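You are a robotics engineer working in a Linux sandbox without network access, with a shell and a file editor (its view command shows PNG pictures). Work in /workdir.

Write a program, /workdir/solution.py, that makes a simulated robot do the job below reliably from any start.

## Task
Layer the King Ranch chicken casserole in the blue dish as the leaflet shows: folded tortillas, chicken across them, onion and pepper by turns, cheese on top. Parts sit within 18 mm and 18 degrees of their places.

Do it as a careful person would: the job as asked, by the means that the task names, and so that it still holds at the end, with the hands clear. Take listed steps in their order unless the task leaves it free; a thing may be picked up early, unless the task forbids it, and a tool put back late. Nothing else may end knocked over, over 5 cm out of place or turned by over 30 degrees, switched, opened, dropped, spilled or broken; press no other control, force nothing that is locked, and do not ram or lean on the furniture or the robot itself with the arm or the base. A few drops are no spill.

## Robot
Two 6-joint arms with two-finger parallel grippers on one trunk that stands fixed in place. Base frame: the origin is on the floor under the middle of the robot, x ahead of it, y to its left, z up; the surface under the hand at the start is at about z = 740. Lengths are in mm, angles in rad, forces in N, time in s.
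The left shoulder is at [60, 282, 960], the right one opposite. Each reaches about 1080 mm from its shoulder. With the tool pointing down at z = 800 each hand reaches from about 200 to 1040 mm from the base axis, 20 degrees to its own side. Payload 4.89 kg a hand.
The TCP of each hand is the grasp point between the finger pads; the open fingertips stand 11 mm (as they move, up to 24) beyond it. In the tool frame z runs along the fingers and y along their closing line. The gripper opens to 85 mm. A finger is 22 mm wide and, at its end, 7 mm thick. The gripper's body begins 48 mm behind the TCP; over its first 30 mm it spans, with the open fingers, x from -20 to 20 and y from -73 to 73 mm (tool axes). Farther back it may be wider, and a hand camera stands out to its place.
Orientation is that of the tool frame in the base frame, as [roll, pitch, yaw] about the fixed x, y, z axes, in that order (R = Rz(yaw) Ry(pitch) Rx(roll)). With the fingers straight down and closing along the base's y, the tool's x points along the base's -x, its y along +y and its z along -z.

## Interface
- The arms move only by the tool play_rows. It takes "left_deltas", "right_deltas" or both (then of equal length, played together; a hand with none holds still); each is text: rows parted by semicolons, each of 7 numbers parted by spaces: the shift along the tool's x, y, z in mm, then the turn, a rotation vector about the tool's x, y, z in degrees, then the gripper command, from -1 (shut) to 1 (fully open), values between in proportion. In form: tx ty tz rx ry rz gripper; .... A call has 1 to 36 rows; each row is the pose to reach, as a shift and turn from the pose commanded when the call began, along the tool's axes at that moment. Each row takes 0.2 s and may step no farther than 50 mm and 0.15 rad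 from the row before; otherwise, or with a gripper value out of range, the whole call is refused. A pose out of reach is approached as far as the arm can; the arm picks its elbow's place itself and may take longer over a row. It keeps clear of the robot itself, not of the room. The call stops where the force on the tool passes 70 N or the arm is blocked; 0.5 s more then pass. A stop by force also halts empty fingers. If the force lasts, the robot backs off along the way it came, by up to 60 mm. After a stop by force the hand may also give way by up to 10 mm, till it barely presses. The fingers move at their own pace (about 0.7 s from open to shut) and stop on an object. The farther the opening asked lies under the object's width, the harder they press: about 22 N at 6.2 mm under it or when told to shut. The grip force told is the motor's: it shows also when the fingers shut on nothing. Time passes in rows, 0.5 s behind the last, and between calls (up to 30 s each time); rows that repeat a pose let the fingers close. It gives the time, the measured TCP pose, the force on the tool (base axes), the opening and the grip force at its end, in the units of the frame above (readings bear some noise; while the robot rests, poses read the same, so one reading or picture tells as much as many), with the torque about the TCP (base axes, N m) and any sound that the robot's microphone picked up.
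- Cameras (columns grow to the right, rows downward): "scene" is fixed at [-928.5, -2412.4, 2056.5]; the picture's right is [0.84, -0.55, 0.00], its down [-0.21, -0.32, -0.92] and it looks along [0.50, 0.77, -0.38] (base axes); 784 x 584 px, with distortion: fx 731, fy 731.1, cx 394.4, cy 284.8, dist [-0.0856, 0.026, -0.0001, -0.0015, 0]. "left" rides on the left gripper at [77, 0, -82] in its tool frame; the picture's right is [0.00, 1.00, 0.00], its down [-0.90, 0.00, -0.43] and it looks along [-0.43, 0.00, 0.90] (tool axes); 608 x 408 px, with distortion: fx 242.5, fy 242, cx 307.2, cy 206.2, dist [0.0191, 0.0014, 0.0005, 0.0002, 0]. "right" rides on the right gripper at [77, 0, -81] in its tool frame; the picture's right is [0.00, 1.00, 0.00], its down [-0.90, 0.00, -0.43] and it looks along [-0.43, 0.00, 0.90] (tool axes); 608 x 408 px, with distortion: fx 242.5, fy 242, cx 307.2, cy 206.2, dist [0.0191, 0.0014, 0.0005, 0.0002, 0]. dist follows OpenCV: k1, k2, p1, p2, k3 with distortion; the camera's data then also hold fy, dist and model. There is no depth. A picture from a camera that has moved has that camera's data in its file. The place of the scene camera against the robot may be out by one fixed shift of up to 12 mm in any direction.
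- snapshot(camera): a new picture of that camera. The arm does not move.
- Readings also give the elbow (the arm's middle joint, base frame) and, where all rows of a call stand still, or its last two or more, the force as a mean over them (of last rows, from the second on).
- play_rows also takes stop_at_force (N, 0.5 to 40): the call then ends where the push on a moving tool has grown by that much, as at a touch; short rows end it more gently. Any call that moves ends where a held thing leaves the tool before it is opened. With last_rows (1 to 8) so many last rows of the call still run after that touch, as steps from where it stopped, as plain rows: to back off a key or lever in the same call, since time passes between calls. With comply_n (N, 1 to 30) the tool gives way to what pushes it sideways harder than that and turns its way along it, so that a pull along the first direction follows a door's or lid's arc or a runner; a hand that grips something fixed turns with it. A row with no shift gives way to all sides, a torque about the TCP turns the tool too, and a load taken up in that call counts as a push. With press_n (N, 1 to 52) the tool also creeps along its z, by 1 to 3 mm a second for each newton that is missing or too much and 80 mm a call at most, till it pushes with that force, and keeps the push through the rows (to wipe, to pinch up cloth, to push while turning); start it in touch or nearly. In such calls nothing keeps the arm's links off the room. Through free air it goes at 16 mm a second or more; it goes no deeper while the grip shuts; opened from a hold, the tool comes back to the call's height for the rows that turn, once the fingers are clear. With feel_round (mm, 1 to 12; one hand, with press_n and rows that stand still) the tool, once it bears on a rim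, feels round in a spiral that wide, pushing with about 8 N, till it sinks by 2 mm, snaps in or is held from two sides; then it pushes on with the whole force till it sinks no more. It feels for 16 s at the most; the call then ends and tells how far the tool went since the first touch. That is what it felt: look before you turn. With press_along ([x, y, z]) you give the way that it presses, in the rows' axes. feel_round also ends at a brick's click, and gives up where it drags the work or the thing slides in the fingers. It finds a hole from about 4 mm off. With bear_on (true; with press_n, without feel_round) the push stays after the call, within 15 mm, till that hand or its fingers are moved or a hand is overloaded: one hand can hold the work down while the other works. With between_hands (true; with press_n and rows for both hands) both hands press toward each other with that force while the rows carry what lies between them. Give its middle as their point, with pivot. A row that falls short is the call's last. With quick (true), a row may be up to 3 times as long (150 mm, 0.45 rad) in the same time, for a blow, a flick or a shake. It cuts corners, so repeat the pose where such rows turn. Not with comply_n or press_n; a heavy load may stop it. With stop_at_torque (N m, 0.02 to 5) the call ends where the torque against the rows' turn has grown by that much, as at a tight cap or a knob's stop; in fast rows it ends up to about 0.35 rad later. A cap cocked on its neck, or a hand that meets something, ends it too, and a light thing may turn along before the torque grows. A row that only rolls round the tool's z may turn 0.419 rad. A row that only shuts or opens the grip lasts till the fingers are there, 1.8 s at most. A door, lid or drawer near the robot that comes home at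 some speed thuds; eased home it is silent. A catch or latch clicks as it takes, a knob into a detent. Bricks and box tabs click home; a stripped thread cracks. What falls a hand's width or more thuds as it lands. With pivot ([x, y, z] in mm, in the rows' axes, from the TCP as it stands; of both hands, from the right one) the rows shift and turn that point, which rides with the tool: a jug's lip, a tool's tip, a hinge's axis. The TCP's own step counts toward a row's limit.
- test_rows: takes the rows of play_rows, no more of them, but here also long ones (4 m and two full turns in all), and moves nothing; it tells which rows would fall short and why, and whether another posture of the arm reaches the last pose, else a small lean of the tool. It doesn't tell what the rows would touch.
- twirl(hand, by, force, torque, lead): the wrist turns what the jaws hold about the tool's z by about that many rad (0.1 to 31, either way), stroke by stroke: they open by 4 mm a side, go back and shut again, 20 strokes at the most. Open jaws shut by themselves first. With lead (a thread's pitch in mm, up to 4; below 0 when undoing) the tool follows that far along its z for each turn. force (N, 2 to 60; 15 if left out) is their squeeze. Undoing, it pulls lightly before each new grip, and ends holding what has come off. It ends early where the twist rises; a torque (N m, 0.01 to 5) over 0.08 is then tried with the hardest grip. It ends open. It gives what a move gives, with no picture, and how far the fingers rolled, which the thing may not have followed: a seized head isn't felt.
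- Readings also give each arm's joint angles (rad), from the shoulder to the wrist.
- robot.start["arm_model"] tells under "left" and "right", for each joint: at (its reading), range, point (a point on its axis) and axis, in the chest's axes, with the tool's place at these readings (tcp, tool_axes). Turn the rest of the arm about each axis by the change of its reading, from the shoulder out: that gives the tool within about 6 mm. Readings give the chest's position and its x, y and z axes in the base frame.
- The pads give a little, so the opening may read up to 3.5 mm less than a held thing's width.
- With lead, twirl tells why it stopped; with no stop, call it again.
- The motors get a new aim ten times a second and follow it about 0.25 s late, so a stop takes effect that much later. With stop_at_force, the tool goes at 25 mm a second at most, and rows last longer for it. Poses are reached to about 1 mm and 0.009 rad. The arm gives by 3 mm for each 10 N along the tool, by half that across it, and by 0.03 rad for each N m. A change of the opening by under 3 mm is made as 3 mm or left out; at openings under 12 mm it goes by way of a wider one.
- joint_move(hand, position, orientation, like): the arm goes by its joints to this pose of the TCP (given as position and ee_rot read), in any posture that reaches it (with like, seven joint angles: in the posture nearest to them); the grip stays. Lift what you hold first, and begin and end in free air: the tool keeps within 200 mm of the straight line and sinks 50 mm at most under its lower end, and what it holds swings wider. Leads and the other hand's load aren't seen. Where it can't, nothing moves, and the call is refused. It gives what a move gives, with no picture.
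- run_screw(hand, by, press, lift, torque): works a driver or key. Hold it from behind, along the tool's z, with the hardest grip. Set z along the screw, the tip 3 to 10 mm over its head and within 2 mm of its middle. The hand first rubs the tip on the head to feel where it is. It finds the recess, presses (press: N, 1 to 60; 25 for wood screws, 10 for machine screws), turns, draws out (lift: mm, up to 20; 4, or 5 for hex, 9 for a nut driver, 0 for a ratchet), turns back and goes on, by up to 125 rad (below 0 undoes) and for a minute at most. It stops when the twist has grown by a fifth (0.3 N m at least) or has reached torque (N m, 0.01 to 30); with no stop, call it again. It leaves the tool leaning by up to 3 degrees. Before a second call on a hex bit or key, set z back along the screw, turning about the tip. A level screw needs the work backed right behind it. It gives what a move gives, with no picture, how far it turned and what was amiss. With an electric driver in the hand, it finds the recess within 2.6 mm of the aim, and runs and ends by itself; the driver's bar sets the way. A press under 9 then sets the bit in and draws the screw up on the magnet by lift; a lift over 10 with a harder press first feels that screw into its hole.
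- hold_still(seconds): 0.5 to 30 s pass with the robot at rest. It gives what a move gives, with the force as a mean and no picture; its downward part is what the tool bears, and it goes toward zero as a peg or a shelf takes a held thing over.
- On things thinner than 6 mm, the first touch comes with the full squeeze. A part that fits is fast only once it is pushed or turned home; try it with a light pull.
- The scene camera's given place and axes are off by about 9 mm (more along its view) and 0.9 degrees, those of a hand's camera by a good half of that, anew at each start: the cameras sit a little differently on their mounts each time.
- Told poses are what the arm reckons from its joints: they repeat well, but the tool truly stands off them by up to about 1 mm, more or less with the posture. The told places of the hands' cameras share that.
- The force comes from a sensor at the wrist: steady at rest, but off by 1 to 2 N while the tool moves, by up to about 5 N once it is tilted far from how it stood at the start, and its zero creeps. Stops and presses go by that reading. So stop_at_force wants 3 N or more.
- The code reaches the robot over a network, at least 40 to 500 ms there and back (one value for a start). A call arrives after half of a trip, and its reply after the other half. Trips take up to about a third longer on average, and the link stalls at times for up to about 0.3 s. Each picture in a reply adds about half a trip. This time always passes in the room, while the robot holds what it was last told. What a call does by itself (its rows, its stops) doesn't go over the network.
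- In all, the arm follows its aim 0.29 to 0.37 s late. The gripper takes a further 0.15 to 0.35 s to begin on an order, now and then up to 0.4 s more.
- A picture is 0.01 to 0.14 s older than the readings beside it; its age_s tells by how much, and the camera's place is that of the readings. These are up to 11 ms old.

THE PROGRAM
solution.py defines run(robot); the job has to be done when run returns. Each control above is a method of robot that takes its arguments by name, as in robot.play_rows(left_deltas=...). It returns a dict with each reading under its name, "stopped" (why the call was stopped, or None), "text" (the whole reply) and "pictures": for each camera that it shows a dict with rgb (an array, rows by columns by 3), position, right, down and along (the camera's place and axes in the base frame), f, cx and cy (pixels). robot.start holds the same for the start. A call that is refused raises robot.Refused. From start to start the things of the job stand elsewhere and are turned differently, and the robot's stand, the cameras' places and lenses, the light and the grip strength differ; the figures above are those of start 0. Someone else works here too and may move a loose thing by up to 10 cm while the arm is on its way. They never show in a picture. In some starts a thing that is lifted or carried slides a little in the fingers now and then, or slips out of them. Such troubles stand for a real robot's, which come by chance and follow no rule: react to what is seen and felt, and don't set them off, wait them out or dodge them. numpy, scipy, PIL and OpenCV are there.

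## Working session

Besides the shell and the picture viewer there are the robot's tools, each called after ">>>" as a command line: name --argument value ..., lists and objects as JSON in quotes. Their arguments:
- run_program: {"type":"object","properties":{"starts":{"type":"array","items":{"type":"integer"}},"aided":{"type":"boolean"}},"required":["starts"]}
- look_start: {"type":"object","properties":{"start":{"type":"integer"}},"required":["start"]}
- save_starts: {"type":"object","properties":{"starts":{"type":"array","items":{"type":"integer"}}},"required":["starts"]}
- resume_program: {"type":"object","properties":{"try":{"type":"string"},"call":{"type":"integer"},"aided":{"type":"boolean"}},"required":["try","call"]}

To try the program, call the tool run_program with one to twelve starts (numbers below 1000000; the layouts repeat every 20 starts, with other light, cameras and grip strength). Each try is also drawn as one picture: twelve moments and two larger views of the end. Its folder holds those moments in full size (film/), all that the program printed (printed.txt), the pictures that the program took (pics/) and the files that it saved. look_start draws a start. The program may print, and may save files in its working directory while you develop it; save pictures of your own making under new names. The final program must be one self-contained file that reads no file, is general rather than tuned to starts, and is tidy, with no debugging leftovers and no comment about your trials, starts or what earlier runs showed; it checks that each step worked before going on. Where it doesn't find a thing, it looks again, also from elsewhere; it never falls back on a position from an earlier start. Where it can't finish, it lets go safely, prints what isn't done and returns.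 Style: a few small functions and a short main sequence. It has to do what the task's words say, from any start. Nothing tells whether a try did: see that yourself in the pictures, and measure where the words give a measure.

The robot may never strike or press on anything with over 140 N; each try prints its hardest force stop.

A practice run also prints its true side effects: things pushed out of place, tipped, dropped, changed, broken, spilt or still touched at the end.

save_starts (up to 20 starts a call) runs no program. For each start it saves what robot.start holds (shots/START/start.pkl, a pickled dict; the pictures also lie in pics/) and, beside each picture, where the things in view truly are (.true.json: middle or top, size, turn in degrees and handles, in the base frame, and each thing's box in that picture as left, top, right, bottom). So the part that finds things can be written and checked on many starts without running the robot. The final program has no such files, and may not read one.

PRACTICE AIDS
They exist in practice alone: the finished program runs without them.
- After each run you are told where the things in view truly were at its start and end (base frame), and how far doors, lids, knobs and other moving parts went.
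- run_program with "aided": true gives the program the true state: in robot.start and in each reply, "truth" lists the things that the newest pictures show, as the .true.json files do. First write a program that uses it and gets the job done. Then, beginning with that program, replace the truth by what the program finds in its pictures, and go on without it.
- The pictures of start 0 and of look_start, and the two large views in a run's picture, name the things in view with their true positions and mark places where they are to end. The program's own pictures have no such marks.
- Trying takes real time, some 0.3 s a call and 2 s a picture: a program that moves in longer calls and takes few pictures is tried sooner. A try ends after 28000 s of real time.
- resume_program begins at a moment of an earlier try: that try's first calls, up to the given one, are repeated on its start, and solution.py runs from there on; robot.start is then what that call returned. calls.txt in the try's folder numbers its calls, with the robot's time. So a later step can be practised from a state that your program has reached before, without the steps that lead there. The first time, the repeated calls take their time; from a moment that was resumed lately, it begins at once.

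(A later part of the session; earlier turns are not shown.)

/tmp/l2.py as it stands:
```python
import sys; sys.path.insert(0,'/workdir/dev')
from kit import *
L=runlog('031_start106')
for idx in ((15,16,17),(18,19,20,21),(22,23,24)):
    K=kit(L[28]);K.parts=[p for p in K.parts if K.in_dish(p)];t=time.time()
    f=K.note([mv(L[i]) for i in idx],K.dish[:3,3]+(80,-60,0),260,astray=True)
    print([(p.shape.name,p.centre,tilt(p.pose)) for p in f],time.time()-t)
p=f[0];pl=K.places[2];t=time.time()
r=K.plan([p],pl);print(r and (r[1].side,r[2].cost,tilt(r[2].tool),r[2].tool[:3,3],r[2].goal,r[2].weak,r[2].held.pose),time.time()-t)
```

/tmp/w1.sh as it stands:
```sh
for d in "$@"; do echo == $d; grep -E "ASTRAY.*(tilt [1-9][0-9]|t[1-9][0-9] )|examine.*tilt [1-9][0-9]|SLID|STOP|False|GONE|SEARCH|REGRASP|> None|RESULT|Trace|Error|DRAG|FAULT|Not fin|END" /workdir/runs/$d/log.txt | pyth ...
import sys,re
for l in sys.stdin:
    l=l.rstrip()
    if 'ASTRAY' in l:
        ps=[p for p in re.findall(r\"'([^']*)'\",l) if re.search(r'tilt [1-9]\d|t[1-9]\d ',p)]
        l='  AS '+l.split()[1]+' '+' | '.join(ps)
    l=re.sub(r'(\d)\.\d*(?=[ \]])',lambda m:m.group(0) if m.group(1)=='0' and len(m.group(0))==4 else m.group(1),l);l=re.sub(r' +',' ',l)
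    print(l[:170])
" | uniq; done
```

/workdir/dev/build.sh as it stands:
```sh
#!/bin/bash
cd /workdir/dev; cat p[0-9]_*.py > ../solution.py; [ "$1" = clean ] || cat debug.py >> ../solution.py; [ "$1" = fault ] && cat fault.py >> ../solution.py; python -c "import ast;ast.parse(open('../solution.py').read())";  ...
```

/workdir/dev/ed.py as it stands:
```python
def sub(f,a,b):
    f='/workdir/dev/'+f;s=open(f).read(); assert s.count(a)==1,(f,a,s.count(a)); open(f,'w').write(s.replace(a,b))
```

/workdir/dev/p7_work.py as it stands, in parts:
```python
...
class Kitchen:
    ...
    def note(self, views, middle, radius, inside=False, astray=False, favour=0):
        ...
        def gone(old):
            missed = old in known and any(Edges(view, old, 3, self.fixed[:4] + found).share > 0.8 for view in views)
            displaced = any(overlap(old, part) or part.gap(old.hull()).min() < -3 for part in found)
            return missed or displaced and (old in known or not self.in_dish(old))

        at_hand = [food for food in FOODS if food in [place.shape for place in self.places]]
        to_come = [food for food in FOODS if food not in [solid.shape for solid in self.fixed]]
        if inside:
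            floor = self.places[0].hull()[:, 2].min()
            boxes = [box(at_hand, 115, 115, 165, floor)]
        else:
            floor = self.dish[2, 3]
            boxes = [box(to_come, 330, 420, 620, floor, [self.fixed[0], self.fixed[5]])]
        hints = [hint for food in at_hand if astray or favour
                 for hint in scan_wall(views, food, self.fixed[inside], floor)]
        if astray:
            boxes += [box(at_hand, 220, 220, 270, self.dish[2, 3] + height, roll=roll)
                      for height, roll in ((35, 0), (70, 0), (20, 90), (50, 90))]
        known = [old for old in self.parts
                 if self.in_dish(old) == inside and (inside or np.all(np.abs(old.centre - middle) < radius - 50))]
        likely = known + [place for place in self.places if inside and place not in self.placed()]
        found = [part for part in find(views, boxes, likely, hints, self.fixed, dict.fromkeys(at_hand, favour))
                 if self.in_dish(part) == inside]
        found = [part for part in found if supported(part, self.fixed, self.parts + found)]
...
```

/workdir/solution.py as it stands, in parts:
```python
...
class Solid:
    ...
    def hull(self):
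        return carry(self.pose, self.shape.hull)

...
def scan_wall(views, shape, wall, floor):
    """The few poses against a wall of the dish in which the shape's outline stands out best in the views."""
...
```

>>> run_program --starts '[111,113,125,129,121,123,130,134,136,128]' --aided true

```text
start 111: the program ran to its end; ended at 895 s after 379 calls; force stops 0; side effects: none; picture: runs/035_start111/film.png
truly, at the start (base frame, mm): folded tortilla middle [565.0, 245.0, 761.0], turned -90.0 degrees; folded tortilla middle [519.0, 408.0, 761.0], turned -11.0 degrees; folded tortilla middle [735.0, 245.0, 761.0], turned -90.0 degrees; folded tortilla middle [735.0, 325.0, 761.0], turned -90.0 degrees; chicken piece middle [435.0, -73.0, 749.0], turned 84.0 degrees; chicken piece middle [610.0, -236.0, 763.0], turned -90.0 degrees; chicken piece middle [690.0, -236.0, 763.0], turned -90.0 degrees; chicken piece middle [770.0, -236.0, 763.0], turned -90.0 degrees; half onion slice middle [439.0, -251.0, 754.0], turned 113.0 degrees; half onion slice middle [646.0, -382.0, 761.0], turned -29.0 degrees; half onion slice middle [730.0, -363.0, 761.0], turned 3.0 degrees; green pepper strip middle [436.0, 178.0, 747.0], turned 176.0 degrees; red pepper strip middle [775.0, 440.0, 759.0], turned -175.0 degrees; cheese slice middle [743.0, 156.0, 759.0], turned -118.0 degrees; cheese slice middle [761.0, 46.0, 759.0], turned -108.0 degrees; cheese slice middle [775.0, -106.0, 759.0], turned 90.0 degrees
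truly, at the end (base frame, mm): folded tortilla middle [580.0, -11.0, 769.0], turned -90.0 degrees; folded tortilla middle [579.0, 116.0, 769.0], turned -90.0 degrees; folded tortilla middle [580.0, -72.0, 769.0], turned -90.0 degrees; folded tortilla middle [580.0, 54.0, 769.0], turned -90.0 degrees; chicken piece middle [546.0, -41.0, 785.0], turned 90.0 degrees; chicken piece middle [545.0, 82.0, 785.0], turned -90.0 degrees; chicken piece middle [615.0, -41.0, 785.0], turned -93.0 degrees; chicken piece middle [615.0, 82.0, 785.0], turned -90.0 degrees; half onion slice middle [578.0, 116.0, 801.0], turned -89.0 degrees; half onion slice middle [580.0, -79.0, 801.0], turned -90.0 degrees; half onion slice middle [580.0, 20.0, 801.0], turned -91.0 degrees; green pepper strip middle [580.0, 69.0, 801.0], turned -89.0 degrees; red pepper strip middle [582.0, -26.0, 801.0], turned -89.0 degrees; cheese slice middle [580.0, 109.0, 813.0], turned -90.0 degrees; cheese slice middle [579.0, 19.0, 813.0], turned -90.0 degrees; cheese slice middle [580.0, -67.0, 813.0], turned 91.0 degrees

start 113: the program ran to its end; ended at 1231 s after 510 calls; force stops 0; side effects: none; picture: runs/035_start113/film.png
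truly, at the start (base frame, mm): folded tortilla middle [615.0, 245.0, 761.0], turned -90.0 degrees; folded tortilla middle [615.0, 325.0, 761.0], turned -90.0 degrees; folded tortilla middle [785.0, 245.0, 761.0], turned -90.0 degrees; folded tortilla middle [896.0, 371.0, 755.0], turned 0.0 degrees; chicken piece middle [533.0, -207.0, 763.0], turned -13.0 degrees; chicken piece middle [660.0, -236.0, 763.0], turned -90.0 degrees; chicken piece middle [740.0, -236.0, 763.0], turned -90.0 degrees; chicken piece middle [856.0, -237.0, 763.0], turned 176.0 degrees; half onion slice middle [543.0, -398.0, 758.0], turned -121.0 degrees; half onion slice middle [689.0, -399.0, 758.0], turned -157.0 degrees; half onion slice middle [840.0, -327.0, 761.0], turned -40.0 degrees; green pepper strip middle [640.0, 452.0, 752.0], turned 169.0 degrees; red pepper strip middle [745.0, 405.0, 761.0], turned -104.0 degrees; cheese slice middle [804.0, 159.0, 759.0], turned 137.0 degrees; cheese slice middle [792.0, 33.0, 759.0], turned -84.0 degrees; cheese slice middle [823.0, -151.0, 759.0], turned 79.0 degrees
truly, at the end (base frame, mm): folded tortilla middle [631.0, 52.0, 769.0], turned -90.0 degrees; folded tortilla middle [631.0, 113.0, 769.0], turned -90.0 degrees; folded tortilla middle [630.0, -74.0, 769.0], turned -90.0 degrees; folded tortilla middle [630.0, -12.0, 769.0], turned -91.0 degrees; chicken piece middle [662.0, 80.0, 785.0], turned -90.0 degrees; chicken piece middle [596.0, 82.0, 785.0], turned -90.0 degrees; chicken piece middle [664.0, -43.0, 785.0], turned -92.0 degrees; chicken piece middle [595.0, -41.0, 785.0], turned -90.0 degrees; half onion slice middle [630.0, 20.0, 801.0], turned -90.0 degrees; half onion slice middle [630.0, -73.0, 801.0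], turned -90.0 degrees; half onion slice middle [630.0, 117.0, 801.0], turned -89.0 degrees; green pepper strip middle [631.0, 67.0, 801.0], turned -90.0 degrees; red pepper strip middle [630.0, -31.0, 801.0], turned -90.0 degrees; cheese slice middle [630.0, -68.0, 813.0], turned 90.0 degrees; cheese slice middle [630.0, 20.0, 813.0], turned -90.0 degrees; cheese slice middle [629.0, 108.0, 813.0], turned 90.0 degrees

start 125: the program ran to its end; ended at 1073 s after 430 calls; force stops 0; side effects: none; picture: runs/035_start125/film.png
truly, at the start (base frame, mm): folded tortilla middle [565.0, 245.0, 761.0], turned -90.0 degrees; folded tortilla middle [565.0, 325.0, 761.0], turned -90.0 degrees; folded tortilla middle [735.0, 245.0, 761.0], turned -90.0 degrees; folded tortilla middle [840.0, 366.0, 757.0], turned -179.0 degrees; chicken piece middle [530.0, -236.0, 763.0], turned -90.0 degrees; chicken piece middle [607.0, -261.0, 763.0], turned -94.0 degrees; chicken piece middle [690.0, -236.0, 763.0], turned -90.0 degrees; chicken piece middle [770.0, -236.0, 763.0], turned -90.0 degrees; half onion slice middle [450.0, -204.0, 754.0], turned 5.0 degrees; half onion slice middle [654.0, -408.0, 756.0], turned -144.0 degrees; half onion slice middle [791.0, -359.0, 761.0], turned 141.0 degrees; green pepper strip middle [509.0, 414.0, 761.0], turned 169.0 degrees; red pepper strip middle [753.0, 340.0, 761.0], turned -40.0 degrees; cheese slice middle [781.0, 150.0, 759.0], turned -4.0 degrees; cheese slice middle [714.0, 33.0, 759.0], turned 96.0 degrees; cheese slice middle [790.0, -47.0, 759.0], turned -73.0 degrees
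truly, at the end (base frame, mm): folded tortilla middle [580.0, 52.0, 769.0], turned -90.0 degrees; folded tortilla middle [580.0, -73.0, 769.0], turned -90.0 degrees; folded tortilla middle [580.0, 112.0, 769.0], turned -90.0 degrees; folded tortilla middle [580.0, -13.0, 769.0], turned -90.0 degrees; chicken piece middle [545.0, 82.0, 785.0], turned -90.0 degrees; chicken piece middle [617.0, -41.0, 785.0], turned -90.0 degrees; chicken piece middle [546.0, -42.0, 785.0], turned -89.0 degrees; chicken piece middle [614.0, 82.0, 785.0], turned -89.0 degrees; half onion slice middle [580.0, 18.0, 801.0], turned -90.0 degrees; half onion slice middle [581.0, 117.0, 801.0], turned -91.0 degrees; half onion slice middle [582.0, -77.0, 801.0], turned -89.0 degrees; green pepper strip middle [580.0, 67.0, 801.0], turned -90.0 degrees; red pepper strip middle [580.0, -28.0, 801.0], turned -90.0 degrees; cheese slice middle [580.0, -70.0, 813.0], turned 90.0 degrees; cheese slice middle [580.0, 19.0, 813.0], turned 90.0 degrees; cheese slice middle [581.0, 107.0, 813.0], turned -90.0 degrees

start 129: the program ran to its end; ended at 1173 s after 439 calls; force stops 0; side effects: none; picture: runs/035_start129/film.png
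truly, at the start (base frame, mm): folded tortilla middle [615.0, 195.0, 761.0], turned -90.0 degrees; folded tortilla middle [615.0, 275.0, 761.0], turned -90.0 degrees; folded tortilla middle [818.0, 186.0, 761.0], turned -92.0 degrees; folded tortilla middle [897.0, 321.0, 755.0], turned 0.0 degrees; chicken piece middle [563.0, -257.0, 763.0], turned 160.0 degrees; chicken piece middle [660.0, -286.0, 763.0], turned -90.0 degrees; chicken piece middle [740.0, -286.0, 763.0], turned -90.0 degrees; chicken piece middle [858.0, -279.0, 763.0], turned 111.0 degrees; half onion slice middle [595.0, -447.0, 759.0], turned 29.0 degrees; half onion slice middle [700.0, -426.0, 761.0], turned -21.0 degrees; half onion slice middle [892.0, -431.0, 756.0], turned -18.0 degrees; green pepper strip middle [551.0, 404.0, 752.0], turned -159.0 degrees; red pepper strip middle [778.0, 392.0, 758.0], turned -167.0 degrees; cheese slice middle [771.0, -32.0, 759.0], turned -85.0 degrees; cheese slice middle [769.0, -153.0, 759.0], turned -87.0 degrees; cheese slice middle [835.0, -138.0, 759.0], turned -90.0 degrees
truly, at the end (base frame, mm): folded tortilla middle [631.0, 3.0, 769.0], turned -90.0 degrees; folded tortilla middle [630.0, -123.0, 769.0], turned -90.0 degrees; folded tortilla middle [630.0, 63.0, 769.0], turned -90.0 degrees; folded tortilla middle [629.0, -62.0, 769.0], turned -90.0 degrees; chicken piece middle [597.0, -92.0, 785.0], turned 90.0 degrees; chicken piece middle [664.0, -93.0, 785.0], turned -93.0 degrees; chicken piece middle [597.0, 33.0, 785.0], turned -90.0 degrees; chicken piece middle [666.0, 33.0, 785.0], turned 91.0 degrees; half onion slice middle [632.0, 66.0, 801.0], turned -90.0 degrees; half onion slice middle [630.0, -127.0, 801.0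], turned -90.0 degrees; half onion slice middle [631.0, -31.0, 801.0], turned -90.0 degrees; green pepper strip middle [629.0, 18.0, 801.0], turned -90.0 degrees; red pepper strip middle [630.0, -77.0, 801.0], turned -91.0 degrees; cheese slice middle [630.0, -119.0, 813.0], turned -90.0 degrees; cheese slice middle [630.0, -30.0, 813.0], turned -89.0 degrees; cheese slice middle [631.0, 58.0, 813.0], turned -90.0 degrees

start 121: the program ran to its end; ended at 1054 s after 455 calls; force stops 0; side effects: none; picture: runs/035_start121/film.png
truly, at the start (base frame, mm): folded tortilla middle [565.0, 345.0, 761.0], turned -90.0 degrees; folded tortilla middle [565.0, 425.0, 761.0], turned -90.0 degrees; folded tortilla middle [735.0, 345.0, 761.0], turned -90.0 degrees; folded tortilla middle [735.0, 425.0, 761.0], turned -90.0 degrees; chicken piece middle [438.0, -43.0, 749.0], turned 90.0 degrees; chicken piece middle [610.0, -136.0, 763.0], turned -90.0 degrees; chicken piece middle [690.0, -136.0, 763.0], turned -90.0 degrees; chicken piece middle [770.0, -136.0, 763.0], turned -90.0 degrees; half onion slice middle [515.0, -284.0, 761.0], turned 34.0 degrees; half onion slice middle [620.0, -303.0, 756.0], turned 89.0 degrees; half onion slice middle [793.0, -279.0, 761.0], turned 88.0 degrees; green pepper strip middle [478.0, 492.0, 761.0], turned 88.0 degrees; red pepper strip middle [726.0, 548.0, 752.0], turned 4.0 degrees; cheese slice middle [768.0, 242.0, 759.0], turned 173.0 degrees; cheese slice middle [756.0, 127.0, 759.0], turned -11.0 degrees; cheese slice middle [757.0, 39.0, 759.0], turned 87.0 degrees
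truly, at the end (base frame, mm): folded tortilla middle [579.0, 89.0, 769.0], turned -90.0 degrees; folded tortilla middle [580.0, 214.0, 769.0], turned -90.0 degrees; folded tortilla middle [580.0, 27.0, 769.0], turned -90.0 degrees; folded tortilla middle [581.0, 153.0, 769.0], turned -90.0 degrees; chicken piece middle [546.0, 58.0, 785.0], turned 90.0 degrees; chicken piece middle [615.0, 182.0, 785.0], turned -90.0 degrees; chicken piece middle [614.0, 59.0, 785.0], turned -91.0 degrees; chicken piece middle [547.0, 182.0, 785.0], turned -90.0 degrees; half onion slice middle [581.0, 21.0, 801.0], turned -89.0 degrees; half onion slice middle [580.0, 119.0, 801.0], turned -91.0 degrees; half onion slice middle [580.0, 216.0, 801.0], turned -90.0 degrees; green pepper strip middle [581.0, 168.0, 801.0], turned -90.0 degrees; red pepper strip middle [580.0, 70.0, 801.0], turned -90.0 degrees; cheese slice middle [580.0, 120.0, 813.0], turned 90.0 degrees; cheese slice middle [581.0, 32.0, 813.0], turned -90.0 degrees; cheese slice middle [582.0, 208.0, 813.0], turned 90.0 degrees

start 123: the program ran to its end; ended at 837 s after 362 calls; force stops 0; side effects: none; picture: runs/035_start123/film.png
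truly, at the start (base frame, mm): folded tortilla middle [615.0, 195.0, 761.0], turned -90.0 degrees; folded tortilla middle [615.0, 275.0, 761.0], turned -90.0 degrees; folded tortilla middle [785.0, 195.0, 761.0], turned -90.0 degrees; folded tortilla middle [861.0, 280.0, 761.0], turned 75.0 degrees; chicken piece middle [533.0, -294.0, 763.0], turned 160.0 degrees; chicken piece middle [660.0, -286.0, 763.0], turned -90.0 degrees; chicken piece middle [740.0, -286.0, 763.0], turned -90.0 degrees; chicken piece middle [859.0, -279.0, 763.0], turned -96.0 degrees; half onion slice middle [558.0, -409.0, 761.0], turned -91.0 degrees; half onion slice middle [694.0, -411.0, 761.0], turned 31.0 degrees; half onion slice middle [839.0, -438.0, 761.0], turned -161.0 degrees; green pepper strip middle [615.0, 345.0, 761.0], turned -90.0 degrees; red pepper strip middle [682.0, 396.0, 747.0], turned -96.0 degrees; cheese slice middle [844.0, 87.0, 759.0], turned -40.0 degrees; cheese slice middle [867.0, -48.0, 759.0], turned -87.0 degrees; cheese slice middle [827.0, -159.0, 759.0], turned 151.0 degrees
truly, at the end (base frame, mm): folded tortilla middle [631.0, -61.0, 769.0], turned -90.0 degrees; folded tortilla middle [631.0, 4.0, 769.0], turned -90.0 degrees; folded tortilla middle [630.0, -122.0, 769.0], turned -90.0 degrees; folded tortilla middle [629.0, 63.0, 769.0], turned -90.0 degrees; chicken piece middle [596.0, 32.0, 785.0], turned 90.0 degrees; chicken piece middle [664.0, -93.0, 785.0], turned -90.0 degrees; chicken piece middle [596.0, -91.0, 785.0], turned -90.0 degrees; chicken piece middle [664.0, 31.0, 785.0], turned -90.0 degrees; half onion slice middle [630.0, -131.0, 801.0], turned -90.0 degrees; half onion slice middle [631.0, -30.0, 801.0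], turned -90.0 degrees; half onion slice middle [629.0, 67.0, 801.0], turned -90.0 degrees; green pepper strip middle [631.0, 18.0, 801.0], turned -90.0 degrees; red pepper strip middle [630.0, -77.0, 801.0], turned -87.0 degrees; cheese slice middle [630.0, -30.0, 813.0], turned -90.0 degrees; cheese slice middle [630.0, 58.0, 813.0], turned -90.0 degrees; cheese slice middle [631.0, -118.0, 813.0], turned 90.0 degrees

start 130: the program ran to its end; ended at 870 s after 361 calls; force stops 0; side effects: none; picture: runs/035_start130/film.png
truly, at the start (base frame, mm): folded tortilla middle [565.0, 245.0, 761.0], turned -90.0 degrees; folded tortilla middle [565.0, 325.0, 761.0], turned -90.0 degrees; folded tortilla middle [735.0, 245.0, 761.0], turned -90.0 degrees; folded tortilla middle [819.0, 395.0, 761.0], turned 36.0 degrees; chicken piece middle [530.0, -236.0, 763.0], turned -90.0 degrees; chicken piece middle [610.0, -236.0, 763.0], turned -90.0 degrees; chicken piece middle [708.0, -238.0, 763.0], turned -92.0 degrees; chicken piece middle [827.0, -241.0, 763.0], turned 1.0 degrees; half onion slice middle [563.0, -390.0, 761.0], turned 20.0 degrees; half onion slice middle [659.0, -402.0, 757.0], turned -22.0 degrees; half onion slice middle [816.0, -405.0, 757.0], turned -10.0 degrees; green pepper strip middle [535.0, 405.0, 761.0], turned 44.0 degrees; red pepper strip middle [674.0, 409.0, 761.0], turned -142.0 degrees; cheese slice middle [727.0, 121.0, 759.0], turned 0.0 degrees; cheese slice middle [785.0, 20.0, 759.0], turned -90.0 degrees; cheese slice middle [803.0, -177.0, 759.0], turned 6.0 degrees
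truly, at the end (base frame, mm): folded tortilla middle [580.0, -11.0, 769.0], turned -90.0 degrees; folded tortilla middle [581.0, 53.0, 769.0], turned -91.0 degrees; folded tortilla middle [580.0, -71.0, 769.0], turned -90.0 degrees; folded tortilla middle [579.0, 115.0, 769.0], turned -90.0 degrees; chicken piece middle [615.0, -42.0, 785.0], turned -90.0 degrees; chicken piece middle [615.0, 82.0, 785.0], turned -90.0 degrees; chicken piece middle [546.0, 82.0, 785.0], turned -90.0 degrees; chicken piece middle [547.0, -45.0, 785.0], turned 90.0 degrees; half onion slice middle [582.0, 115.0, 801.0], turned -89.0 degrees; half onion slice middle [581.0, -79.0, 801.0], turned -90.0 degrees; half onion slice middle [582.0, 18.0, 801.0], turned -90.0 degrees; green pepper strip middle [578.0, 68.0, 801.0], turned -91.0 degrees; red pepper strip middle [580.0, -29.0, 801.0], turned -90.0 degrees; cheese slice middle [581.0, 106.0, 813.0], turned 90.0 degrees; cheese slice middle [580.0, -68.0, 813.0], turned -90.0 degrees; cheese slice middle [581.0, 19.0, 813.0], turned 90.0 degrees

start 134: the program ran to its end; ended at 906 s after 408 calls; force stops 0; side effects: none; picture: runs/035_start134/film.png
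truly, at the start (base frame, mm): folded tortilla middle [565.0, 295.0, 761.0], turned -90.0 degrees; folded tortilla middle [520.0, 463.0, 761.0], turned -115.0 degrees; folded tortilla middle [735.0, 295.0, 761.0], turned -90.0 degrees; folded tortilla middle [735.0, 375.0, 761.0], turned -90.0 degrees; chicken piece middle [438.0, -274.0, 749.0], turned -89.0 degrees; chicken piece middle [610.0, -186.0, 763.0], turned -90.0 degrees; chicken piece middle [690.0, -186.0, 763.0], turned -90.0 degrees; chicken piece middle [770.0, -186.0, 763.0], turned -90.0 degrees; half onion slice middle [432.0, -156.0, 753.0], turned 140.0 degrees; half onion slice middle [665.0, -331.0, 761.0], turned -153.0 degrees; half onion slice middle [796.0, -316.0, 761.0], turned 59.0 degrees; green pepper strip middle [458.0, 290.0, 747.0], turned 179.0 degrees; red pepper strip middle [698.0, 489.0, 758.0], turned -131.0 degrees; cheese slice middle [803.0, 198.0, 759.0], turned 131.0 degrees; cheese slice middle [785.0, 70.0, 759.0], turned -90.0 degrees; cheese slice middle [763.0, -67.0, 759.0], turned -168.0 degrees
truly, at the end (base frame, mm): folded tortilla middle [581.0, 37.0, 769.0], turned -90.0 degrees; folded tortilla middle [580.0, 161.0, 769.0], turned -89.0 degrees; folded tortilla middle [579.0, -23.0, 769.0], turned -90.0 degrees; folded tortilla middle [580.0, 102.0, 769.0], turned -90.0 degrees; chicken piece middle [545.0, 7.0, 785.0], turned -91.0 degrees; chicken piece middle [545.0, 131.0, 785.0], turned -90.0 degrees; chicken piece middle [612.0, 8.0, 785.0], turned -90.0 degrees; chicken piece middle [613.0, 131.0, 785.0], turned -91.0 degrees; half onion slice middle [579.0, 69.0, 801.0], turned -90.0 degrees; half onion slice middle [581.0, 167.0, 801.0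], turned -91.0 degrees; half onion slice middle [577.0, -29.0, 801.0], turned -91.0 degrees; green pepper strip middle [578.0, 117.0, 801.0], turned -91.0 degrees; red pepper strip middle [579.0, 23.0, 801.0], turned -93.0 degrees; cheese slice middle [579.0, 69.0, 813.0], turned 90.0 degrees; cheese slice middle [579.0, 157.0, 813.0], turned -90.0 degrees; cheese slice middle [578.0, -16.0, 813.0], turned -90.0 degrees

start 136: the program ran to its end; ended at 823 s after 361 calls; force stops 0; side effects: none; picture: runs/035_start136/film.png
truly, at the start (base frame, mm): folded tortilla middle [577.0, 249.0, 761.0], turned -90.0 degrees; folded tortilla middle [565.0, 325.0, 761.0], turned -90.0 degrees; folded tortilla middle [735.0, 245.0, 761.0], turned -90.0 degrees; folded tortilla middle [780.0, 412.0, 761.0], turned 41.0 degrees; chicken piece middle [455.0, -362.0, 760.0], turned 1.0 degrees; chicken piece middle [610.0, -236.0, 763.0], turned -90.0 degrees; chicken piece middle [690.0, -236.0, 763.0], turned -90.0 degrees; chicken piece middle [770.0, -236.0, 763.0], turned -90.0 degrees; half onion slice middle [448.0, -214.0, 756.0], turned 21.0 degrees; half onion slice middle [610.0, -387.0, 761.0], turned -140.0 degrees; half onion slice middle [771.0, -378.0, 761.0], turned -62.0 degrees; green pepper strip middle [565.0, 395.0, 761.0], turned -90.0 degrees; red pepper strip middle [673.0, 412.0, 761.0], turned -4.0 degrees; cheese slice middle [785.0, 128.0, 759.0], turned -90.0 degrees; cheese slice middle [727.0, 24.0, 759.0], turned 4.0 degrees; cheese slice middle [755.0, -82.0, 759.0], turned -79.0 degrees
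truly, at the end (base frame, mm): folded tortilla middle [581.0, -11.0, 769.0], turned -90.0 degrees; folded tortilla middle [581.0, 114.0, 769.0], turned -91.0 degrees; folded tortilla middle [581.0, -73.0, 769.0], turned -90.0 degrees; folded tortilla middle [578.0, 54.0, 769.0], turned -90.0 degrees; chicken piece middle [546.0, -43.0, 785.0], turned 90.0 degrees; chicken piece middle [546.0, 83.0, 785.0], turned -90.0 degrees; chicken piece middle [614.0, -41.0, 785.0], turned -90.0 degrees; chicken piece middle [614.0, 83.0, 785.0], turned -91.0 degrees; half onion slice middle [581.0, 19.0, 801.0], turned -90.0 degrees; half onion slice middle [581.0, 116.0, 801.0], turned -91.0 degrees; half onion slice middle [581.0, -78.0, 801.0], turned -90.0 degrees; green pepper strip middle [581.0, 69.0, 801.0], turned -90.0 degrees; red pepper strip middle [578.0, -25.0, 801.0], turned -92.0 degrees; cheese slice middle [580.0, 21.0, 813.0], turned -90.0 degrees; cheese slice middle [580.0, -69.0, 813.0], turned 90.0 degrees; cheese slice middle [581.0, 108.0, 813.0], turned -90.0 degrees

start 128: the program ran to its end; ended at 803 s after 362 calls; force stops 0; side effects: none; picture: runs/035_start128/film.png
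truly, at the start (base frame, mm): folded tortilla middle [500.0, 299.0, 761.0], turned 84.0 degrees; folded tortilla middle [565.0, 375.0, 761.0], turned -90.0 degrees; folded tortilla middle [735.0, 295.0, 761.0], turned -90.0 degrees; folded tortilla middle [735.0, 375.0, 761.0], turned -90.0 degrees; chicken piece middle [502.0, -203.0, 763.0], turned 158.0 degrees; chicken piece middle [610.0, -186.0, 763.0], turned -90.0 degrees; chicken piece middle [690.0, -186.0, 763.0], turned -90.0 degrees; chicken piece middle [806.0, -221.0, 763.0], turned 25.0 degrees; half onion slice middle [505.0, -334.0, 761.0], turned -72.0 degrees; half onion slice middle [649.0, -324.0, 761.0], turned 174.0 degrees; half onion slice middle [840.0, -340.0, 756.0], turned 173.0 degrees; green pepper strip middle [496.0, 489.0, 758.0], turned -139.0 degrees; red pepper strip middle [764.0, 467.0, 761.0], turned -96.0 degrees; cheese slice middle [785.0, 178.0, 759.0], turned -90.0 degrees; cheese slice middle [785.0, 70.0, 759.0], turned -90.0 degrees; cheese slice middle [717.0, -23.0, 759.0], turned -99.0 degrees
truly, at the end (base frame, mm): folded tortilla middle [579.0, 102.0, 769.0], turned -90.0 degrees; folded tortilla middle [581.0, 164.0, 769.0], turned -89.0 degrees; folded tortilla middle [580.0, -23.0, 769.0], turned -91.0 degrees; folded tortilla middle [580.0, 38.0, 769.0], turned -90.0 degrees; chicken piece middle [613.0, 131.0, 785.0], turned 89.0 degrees; chicken piece middle [612.0, 9.0, 785.0], turned -89.0 degrees; chicken piece middle [544.0, 6.0, 785.0], turned 90.0 degrees; chicken piece middle [546.0, 132.0, 785.0], turned 90.0 degrees; half onion slice middle [580.0, 165.0, 801.0], turned -89.0 degrees; half onion slice middle [579.0, -30.0, 801.0], turned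 -89.0 degrees; half onion slice middle [579.0, 69.0, 801.0], turned -90.0 degrees; green pepper strip middle [580.0, 117.0, 801.0], turned -90.0 degrees; red pepper strip middle [579.0, 19.0, 801.0], turned -90.0 degrees; cheese slice middle [580.0, -18.0, 813.0], turned -90.0 degrees; cheese slice middle [580.0, 157.0, 813.0], turned -90.0 degrees; cheese slice middle [581.0, 69.0, 813.0], turned -90.0 degrees
```

```bash
cd /workdir/runs; bash /tmp/w1.sh 035_* | grep -v "examine [a-z ]*@" | cut -c1-140
```

```text
== 035_start111
 inhand err [0 1 6] yaw -0 tilt 19 20 SLID
 STOP 46 put stopped in row 14 (left hand): the force on the tool changed by as muc [579.8, 106.2, 798] [-0.3, 0.0, 3] 47 11.3
 inhand err [-0 1 -3] yaw -0 tilt 6 5 SLID
 STOP 182 drag stopped in row 13 (right hand): the force on the tool changed by as mu [434.4, -72.7, 781] [0.7, -0.1, -0] 0 34.9
 DRAG True chicken@[-166 -105 747] y84 t0 cpu 11
 inhand err [-1 0 -4 ] yaw 0 tilt 19 20 SLID
 inhand err [-1 -0 -5] yaw -1 tilt 2 0 SLID
RESULT worst 4 []
END t=894 cpu=169
== 035_start113
 pick False last 0.11 8.8
 STOP 68 drag stopped in row 12 (left hand): the force on the tool changed by as muc [897.8, 370.7, 787] [0.6, 1.0, 1] 0 19.0
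 DRAG True tortilla@[292 351 753] y90 t19 cpu 3
 STOP 89 put stopped in row 5 (left hand): the held thing left the tool; the comman [749.8, 249.3, 868] [0.3, 1.2, -0] 44 0.0
 plan 1 tortilla@[ -0 -32 769 ] y-0 t0 -> None cpu 4
 STOP 143 drag stopped in row 15 (left hand): the force on the tool changed by as muc [912.9, 371.2, 777] [0.0, 1.0, 1] 0 13.8
 DRAG True tortilla@[307 351 746] y90 t1 cpu 2
 STOP 160 drag stopped in row 16 (left hand): the force on the tool changed by as muc [938.1, 371.1, 777] [0.6, 1.1, 1] 0 14.5
 DRAG True tortilla@[332 351 745] y90 t1 cpu 2
 STOP 262 put stopped in row 6 (right hand): the held thing left the tool; the comma [813.1, -206.9, 867] [0.2, -0.3, -0] 40 0.1
 STOP 471 put stopped in row 7 (left hand): the held thing left the tool; the comman [639.2, 20.8, 862] [0.0, 0.8, -0] 72 0.0
 AS None cheese@[132 3 764] y91 t21 0.97 err [0 0 5] tilt 180 | cheese@[124 1 789] y46 t47 0.75 err [-6 -1 30] tilt 180
RESULT worst 180 ['cheese 1 0 180']
END t=1231 cpu=251
== 035_start121
 STOP 181 drag stopped in row 15 (right hand): the force on the tool changed by as mu [438.6, -43.7, 781] [-0.1, -0.1, 2] 0 27.8
 DRAG True chicken@[-163 -175 748] y90 t0 cpu 8
 STOP 201 pick stopped in row 3 (right hand): the held thing left the tool; the comma [416.8, -56.9, 787] [0.2, 0.3, 0] 40 0.2
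 STOP 215 drag stopped in row 14 (right hand): the force on the tool changed by as mu [421.0, -56.9, 781] [0.0, 0.2, 1] 0 29.7
 DRAG True chicken@[-172 -154 748] y89 t0 cpu 8
 STOP 319 put stopped in row 7 (left hand): the held thing left the tool; the comman [761.0, 542.6, 887] [-0.3, 0.7, -0] 11 0.2
 AS None red pepper@[183 427 748] y-178 t87 0.91 err [ 0 -1 -3] tilt 90
 AS None red pepper@[189 319 763] y-169 t28 0.86 err [ 7 -1 2] tilt 0
RESULT worst 4 []
END t=1054 cpu=238
== 035_start123
RESULT worst 4 []
END t=837 cpu=129
== 035_start125
 STOP 80 drag stopped in row 12 (left hand): the force on the tool changed by as muc [841.8, 366.1, 790] [0.5, -0.2, 1] 0 25.9
 DRAG True tortilla@[305 347 755] y-89 t28 cpu 5
 AS None chicken@[ 27 -280 769] y87 t23 0.81 err [0 1 6] tilt 0
 SEARCH [0, 4, 3, 1, 1, 3]
 STOP 252 drag stopped in row 12 (right hand): the force on the tool changed by as mu [450.6, -204.0, 787] [-0.2, 0.0, 1] 0 27.5
 AS None onion@[-131 -224 747] y93 t0 0.98 err [ 0 -0 -6] tilt 19
 DRAG True onion@[-151 -212 753] y95 t29 cpu 13
 inhand err [ 0 -3 -3] yaw 0 tilt 1 0 SLID
 plan 1 onion@[ 0 0 801] y-0 t0 -> None cpu 2
 inhand err [ 2 0 -3 ] yaw -0 tilt 1 0 SLID
RESULT worst 5 []
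END t=1073 cpu=220
== 035_start128
 inhand err [-0 -0 -4 ] yaw 0 tilt 1 0 SLID
RESULT worst 4 []
END t=802 cpu=124
== 035_start129
 STOP 100 drag stopped in row 12 (left hand): the force on the tool changed by as muc [897.6, 321.4, 787] [1.1, 0.2, 1] 0 32.4
 DRAG True tortilla@[290 390 752] y90 t19 cpu 4
 pick False last 0.14 3.7
#209 t=560 examine GONE chicken@[ -67 -227 763] y160 t10 None None
 STOP 346 drag stopped in row 10 (right hand): the force on the tool changed by as mu [892.7, -431.4, 790] [1.5, 0.1, 1] 0 28.4
 AS None onion@[ 265 -424 750] y71 t18 0.98 err [ 0 -0 -3] tilt 19
 DRAG True onion@[ 261 -425 752] y75 t23 cpu 4
RESULT worst 4 []
END t=1173 cpu=197
== 035_start130
 inhand err [-1 -0 4] yaw 0 tilt 1 0 SLID
RESULT worst 6 []
END t=870 cpu=129
== 035_start134
 inhand err [-1 -2 -2] yaw 0 tilt 15 15 SLID
 STOP 181 drag stopped in row 14 (right hand): the force on the tool changed by as mu [438.1, -271.4, 781] [-0.6, 0.6, 1] 0 24.3
 DRAG True chicken@[-162 -355 748] y91 t0 cpu 2
 inhand err [2 0 4] yaw -1 tilt 0 0 SLID
 STOP 240 pick stopped in row 10 (left hand): the force on the tool changed by as muc [444.0, 290.0, 774] [0.2, -0.1, -1] 14 0.1
 pick False last 0.86 2.3
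 STOP 378 pick stopped in row 3 (left hand): the held thing left the tool; the comman [803.0, 197.0, 801] [-0.5, -0.1, -0] 46 0.2
RESULT worst 7 []
END t=906 cpu=134
== 035_start136
 inhand err [-0 3 -3] yaw -5 tilt 1 0 SLID
 DRAG False onion@[-131 -234 754] y111 t29 cpu 4
RESULT worst 5 []
END t=823 cpu=124
```

```bash
cd /workdir/runs; for d in 01[1-9]* 02[0-5]* 032* 035*; do f=$d/log.txt; [ -f $f ] || continue; grep -q FAULT $f && continue; echo "$d $(grep -c 'STOP.* put .*held thing' $f) $(grep -c 'STOP.* pick .*held thing' $f) $(grep RESULT $f | cut -c1-80)"; done | awk '{n++; a+=$2; b+=$3; if($0~/1[67][0-9]|180/ && $0~/\[.+\]/) print} END{print n,"runs",a,"carry slips",b,"lift slips"}'; grep -l FAULT */log.txt | while read f; do echo "$f $(grep -c FAULT $f) $(grep RESULT $f | cut -c1-100)"; done
```

```text
035_start113 3 0 RESULT worst 180 ['cheese 1 0 180']
61 runs 16 carry slips 12 lift slips
015_start15/log.txt 5 RESULT worst 302 ['tortilla 4 0 180', 'green pepper 3 0 180', 'red pepper 302 -86 90', 'onion 97 0 0
015_start17/log.txt 3 RESULT worst 180 ['chicken 1 0 180']
015_start2/log.txt 6 RESULT worst 498 ['tortilla 2 -180 180', 'chicken 1 -1 180', 'onion 498 159 0', 'green pepper 324 -1
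015_start7/log.txt 2 RESULT worst 473 ['tortilla 17 0 0', 'chicken 309 1 0', 'chicken 319 0 0', 'chicken 190 1 0', 'chick
019_start22/log.txt 5 RESULT worst 4 []
019_start37/log.txt 2 RESULT worst 464 ['chicken 27 -25 90', 'onion 464 -115 18', 'green pepper 356 54 0', 'onion 284 -115
020_start27/log.txt 1 RESULT worst 24 ['tortilla 24 -4 0']
020_start32/log.txt 6 RESULT worst 10 []
020_start35/log.txt 7 RESULT worst 180 ['chicken 13 0 0', 'onion 3 1 180']
020_start37/log.txt 5 RESULT worst 4 []
034_start12/log.txt 4 RESULT worst 235 ['chicken 1 0 180', 'onion 96 1 0', 'cheese 212 0 0', 'cheese 235 82 0', 'cheese 22
034_start7/log.txt 6 RESULT worst 180 ['tortilla 2 0 180', 'chicken 0 0 180']
```

```bash
cd /workdir/dev; cat > /tmp/e6.py <<'EOF'
import sys; sys.path.insert(0,'/workdir/dev')
from ed import sub
sub('p7_work.py','''            floor = self.places[0].hull()[:, 2].min()
''','''            wall, floor = self.fixed[1], self.places[0].hull()[:, 2].min()
''')
sub('p7_work.py','''            floor = self.dish[2, 3]
''','''            wall, floor = self.fixed[0], self.dish[2, 3]
''')
sub('p7_work.py','''        hints = [hint for food in at_hand if astray or favour
                 for hint in scan_wall(views, food, self.fixed[inside], floor)]
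''','''        hints = [hint for food in at_hand if astray or favour for hint in scan_wall(views, food, wall, floor)]
''')
EOF
python /tmp/e6.py; python /tmp/l2.py | cut -c1-100 | head -3; ./build.sh clean; awk 'length>120' ../solution.py; grep -nE "truth|print|open\(|#" ../solution.py | cut -c1-130; mkdir -p old/v36; cp p*.py old/v36/
cat > /tmp/judge.py <<'EOF'
import sys,re,numpy as np
EOF
```

```text
[('cheese', array([695. , -80.3, 793.2]), np.float64(60.07013979007972))] 3.1841835975646973
[('cheese', array([695. , -80.3, 794.5]), np.float64(59.88963402917274))] 7.482135057449341
[('cheese', array([695.2, -80.3, 793.6]), np.float64(62.03211865538161))] 2.371147871017456
1242 ../solution.py
16:# ---------------------------------------------------------------- geometry
86:# ---------------------------------------------------------------- shapes
179:# Each food has its length along x; onion and pepper bulge toward -y, a tortilla's flap opens to +y.
207:# The leaflet's layers: the height of the layer's underside over the dish's foot, and each
208:# part's x, y and turn about the dish's middle. Places next to a wall come first.
247:# ---------------------------------------------------------------- seeing
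407:# ---------------------------------------------------------------- finding
641:# ---------------------------------------------------------------- moving
777:# ---------------------------------------------------------------- planning
927:# ---------------------------------------------------------------- the work
1241:        print(f"Not finished: {trouble}. Still to be laid: {', '.join(left)}.")
```

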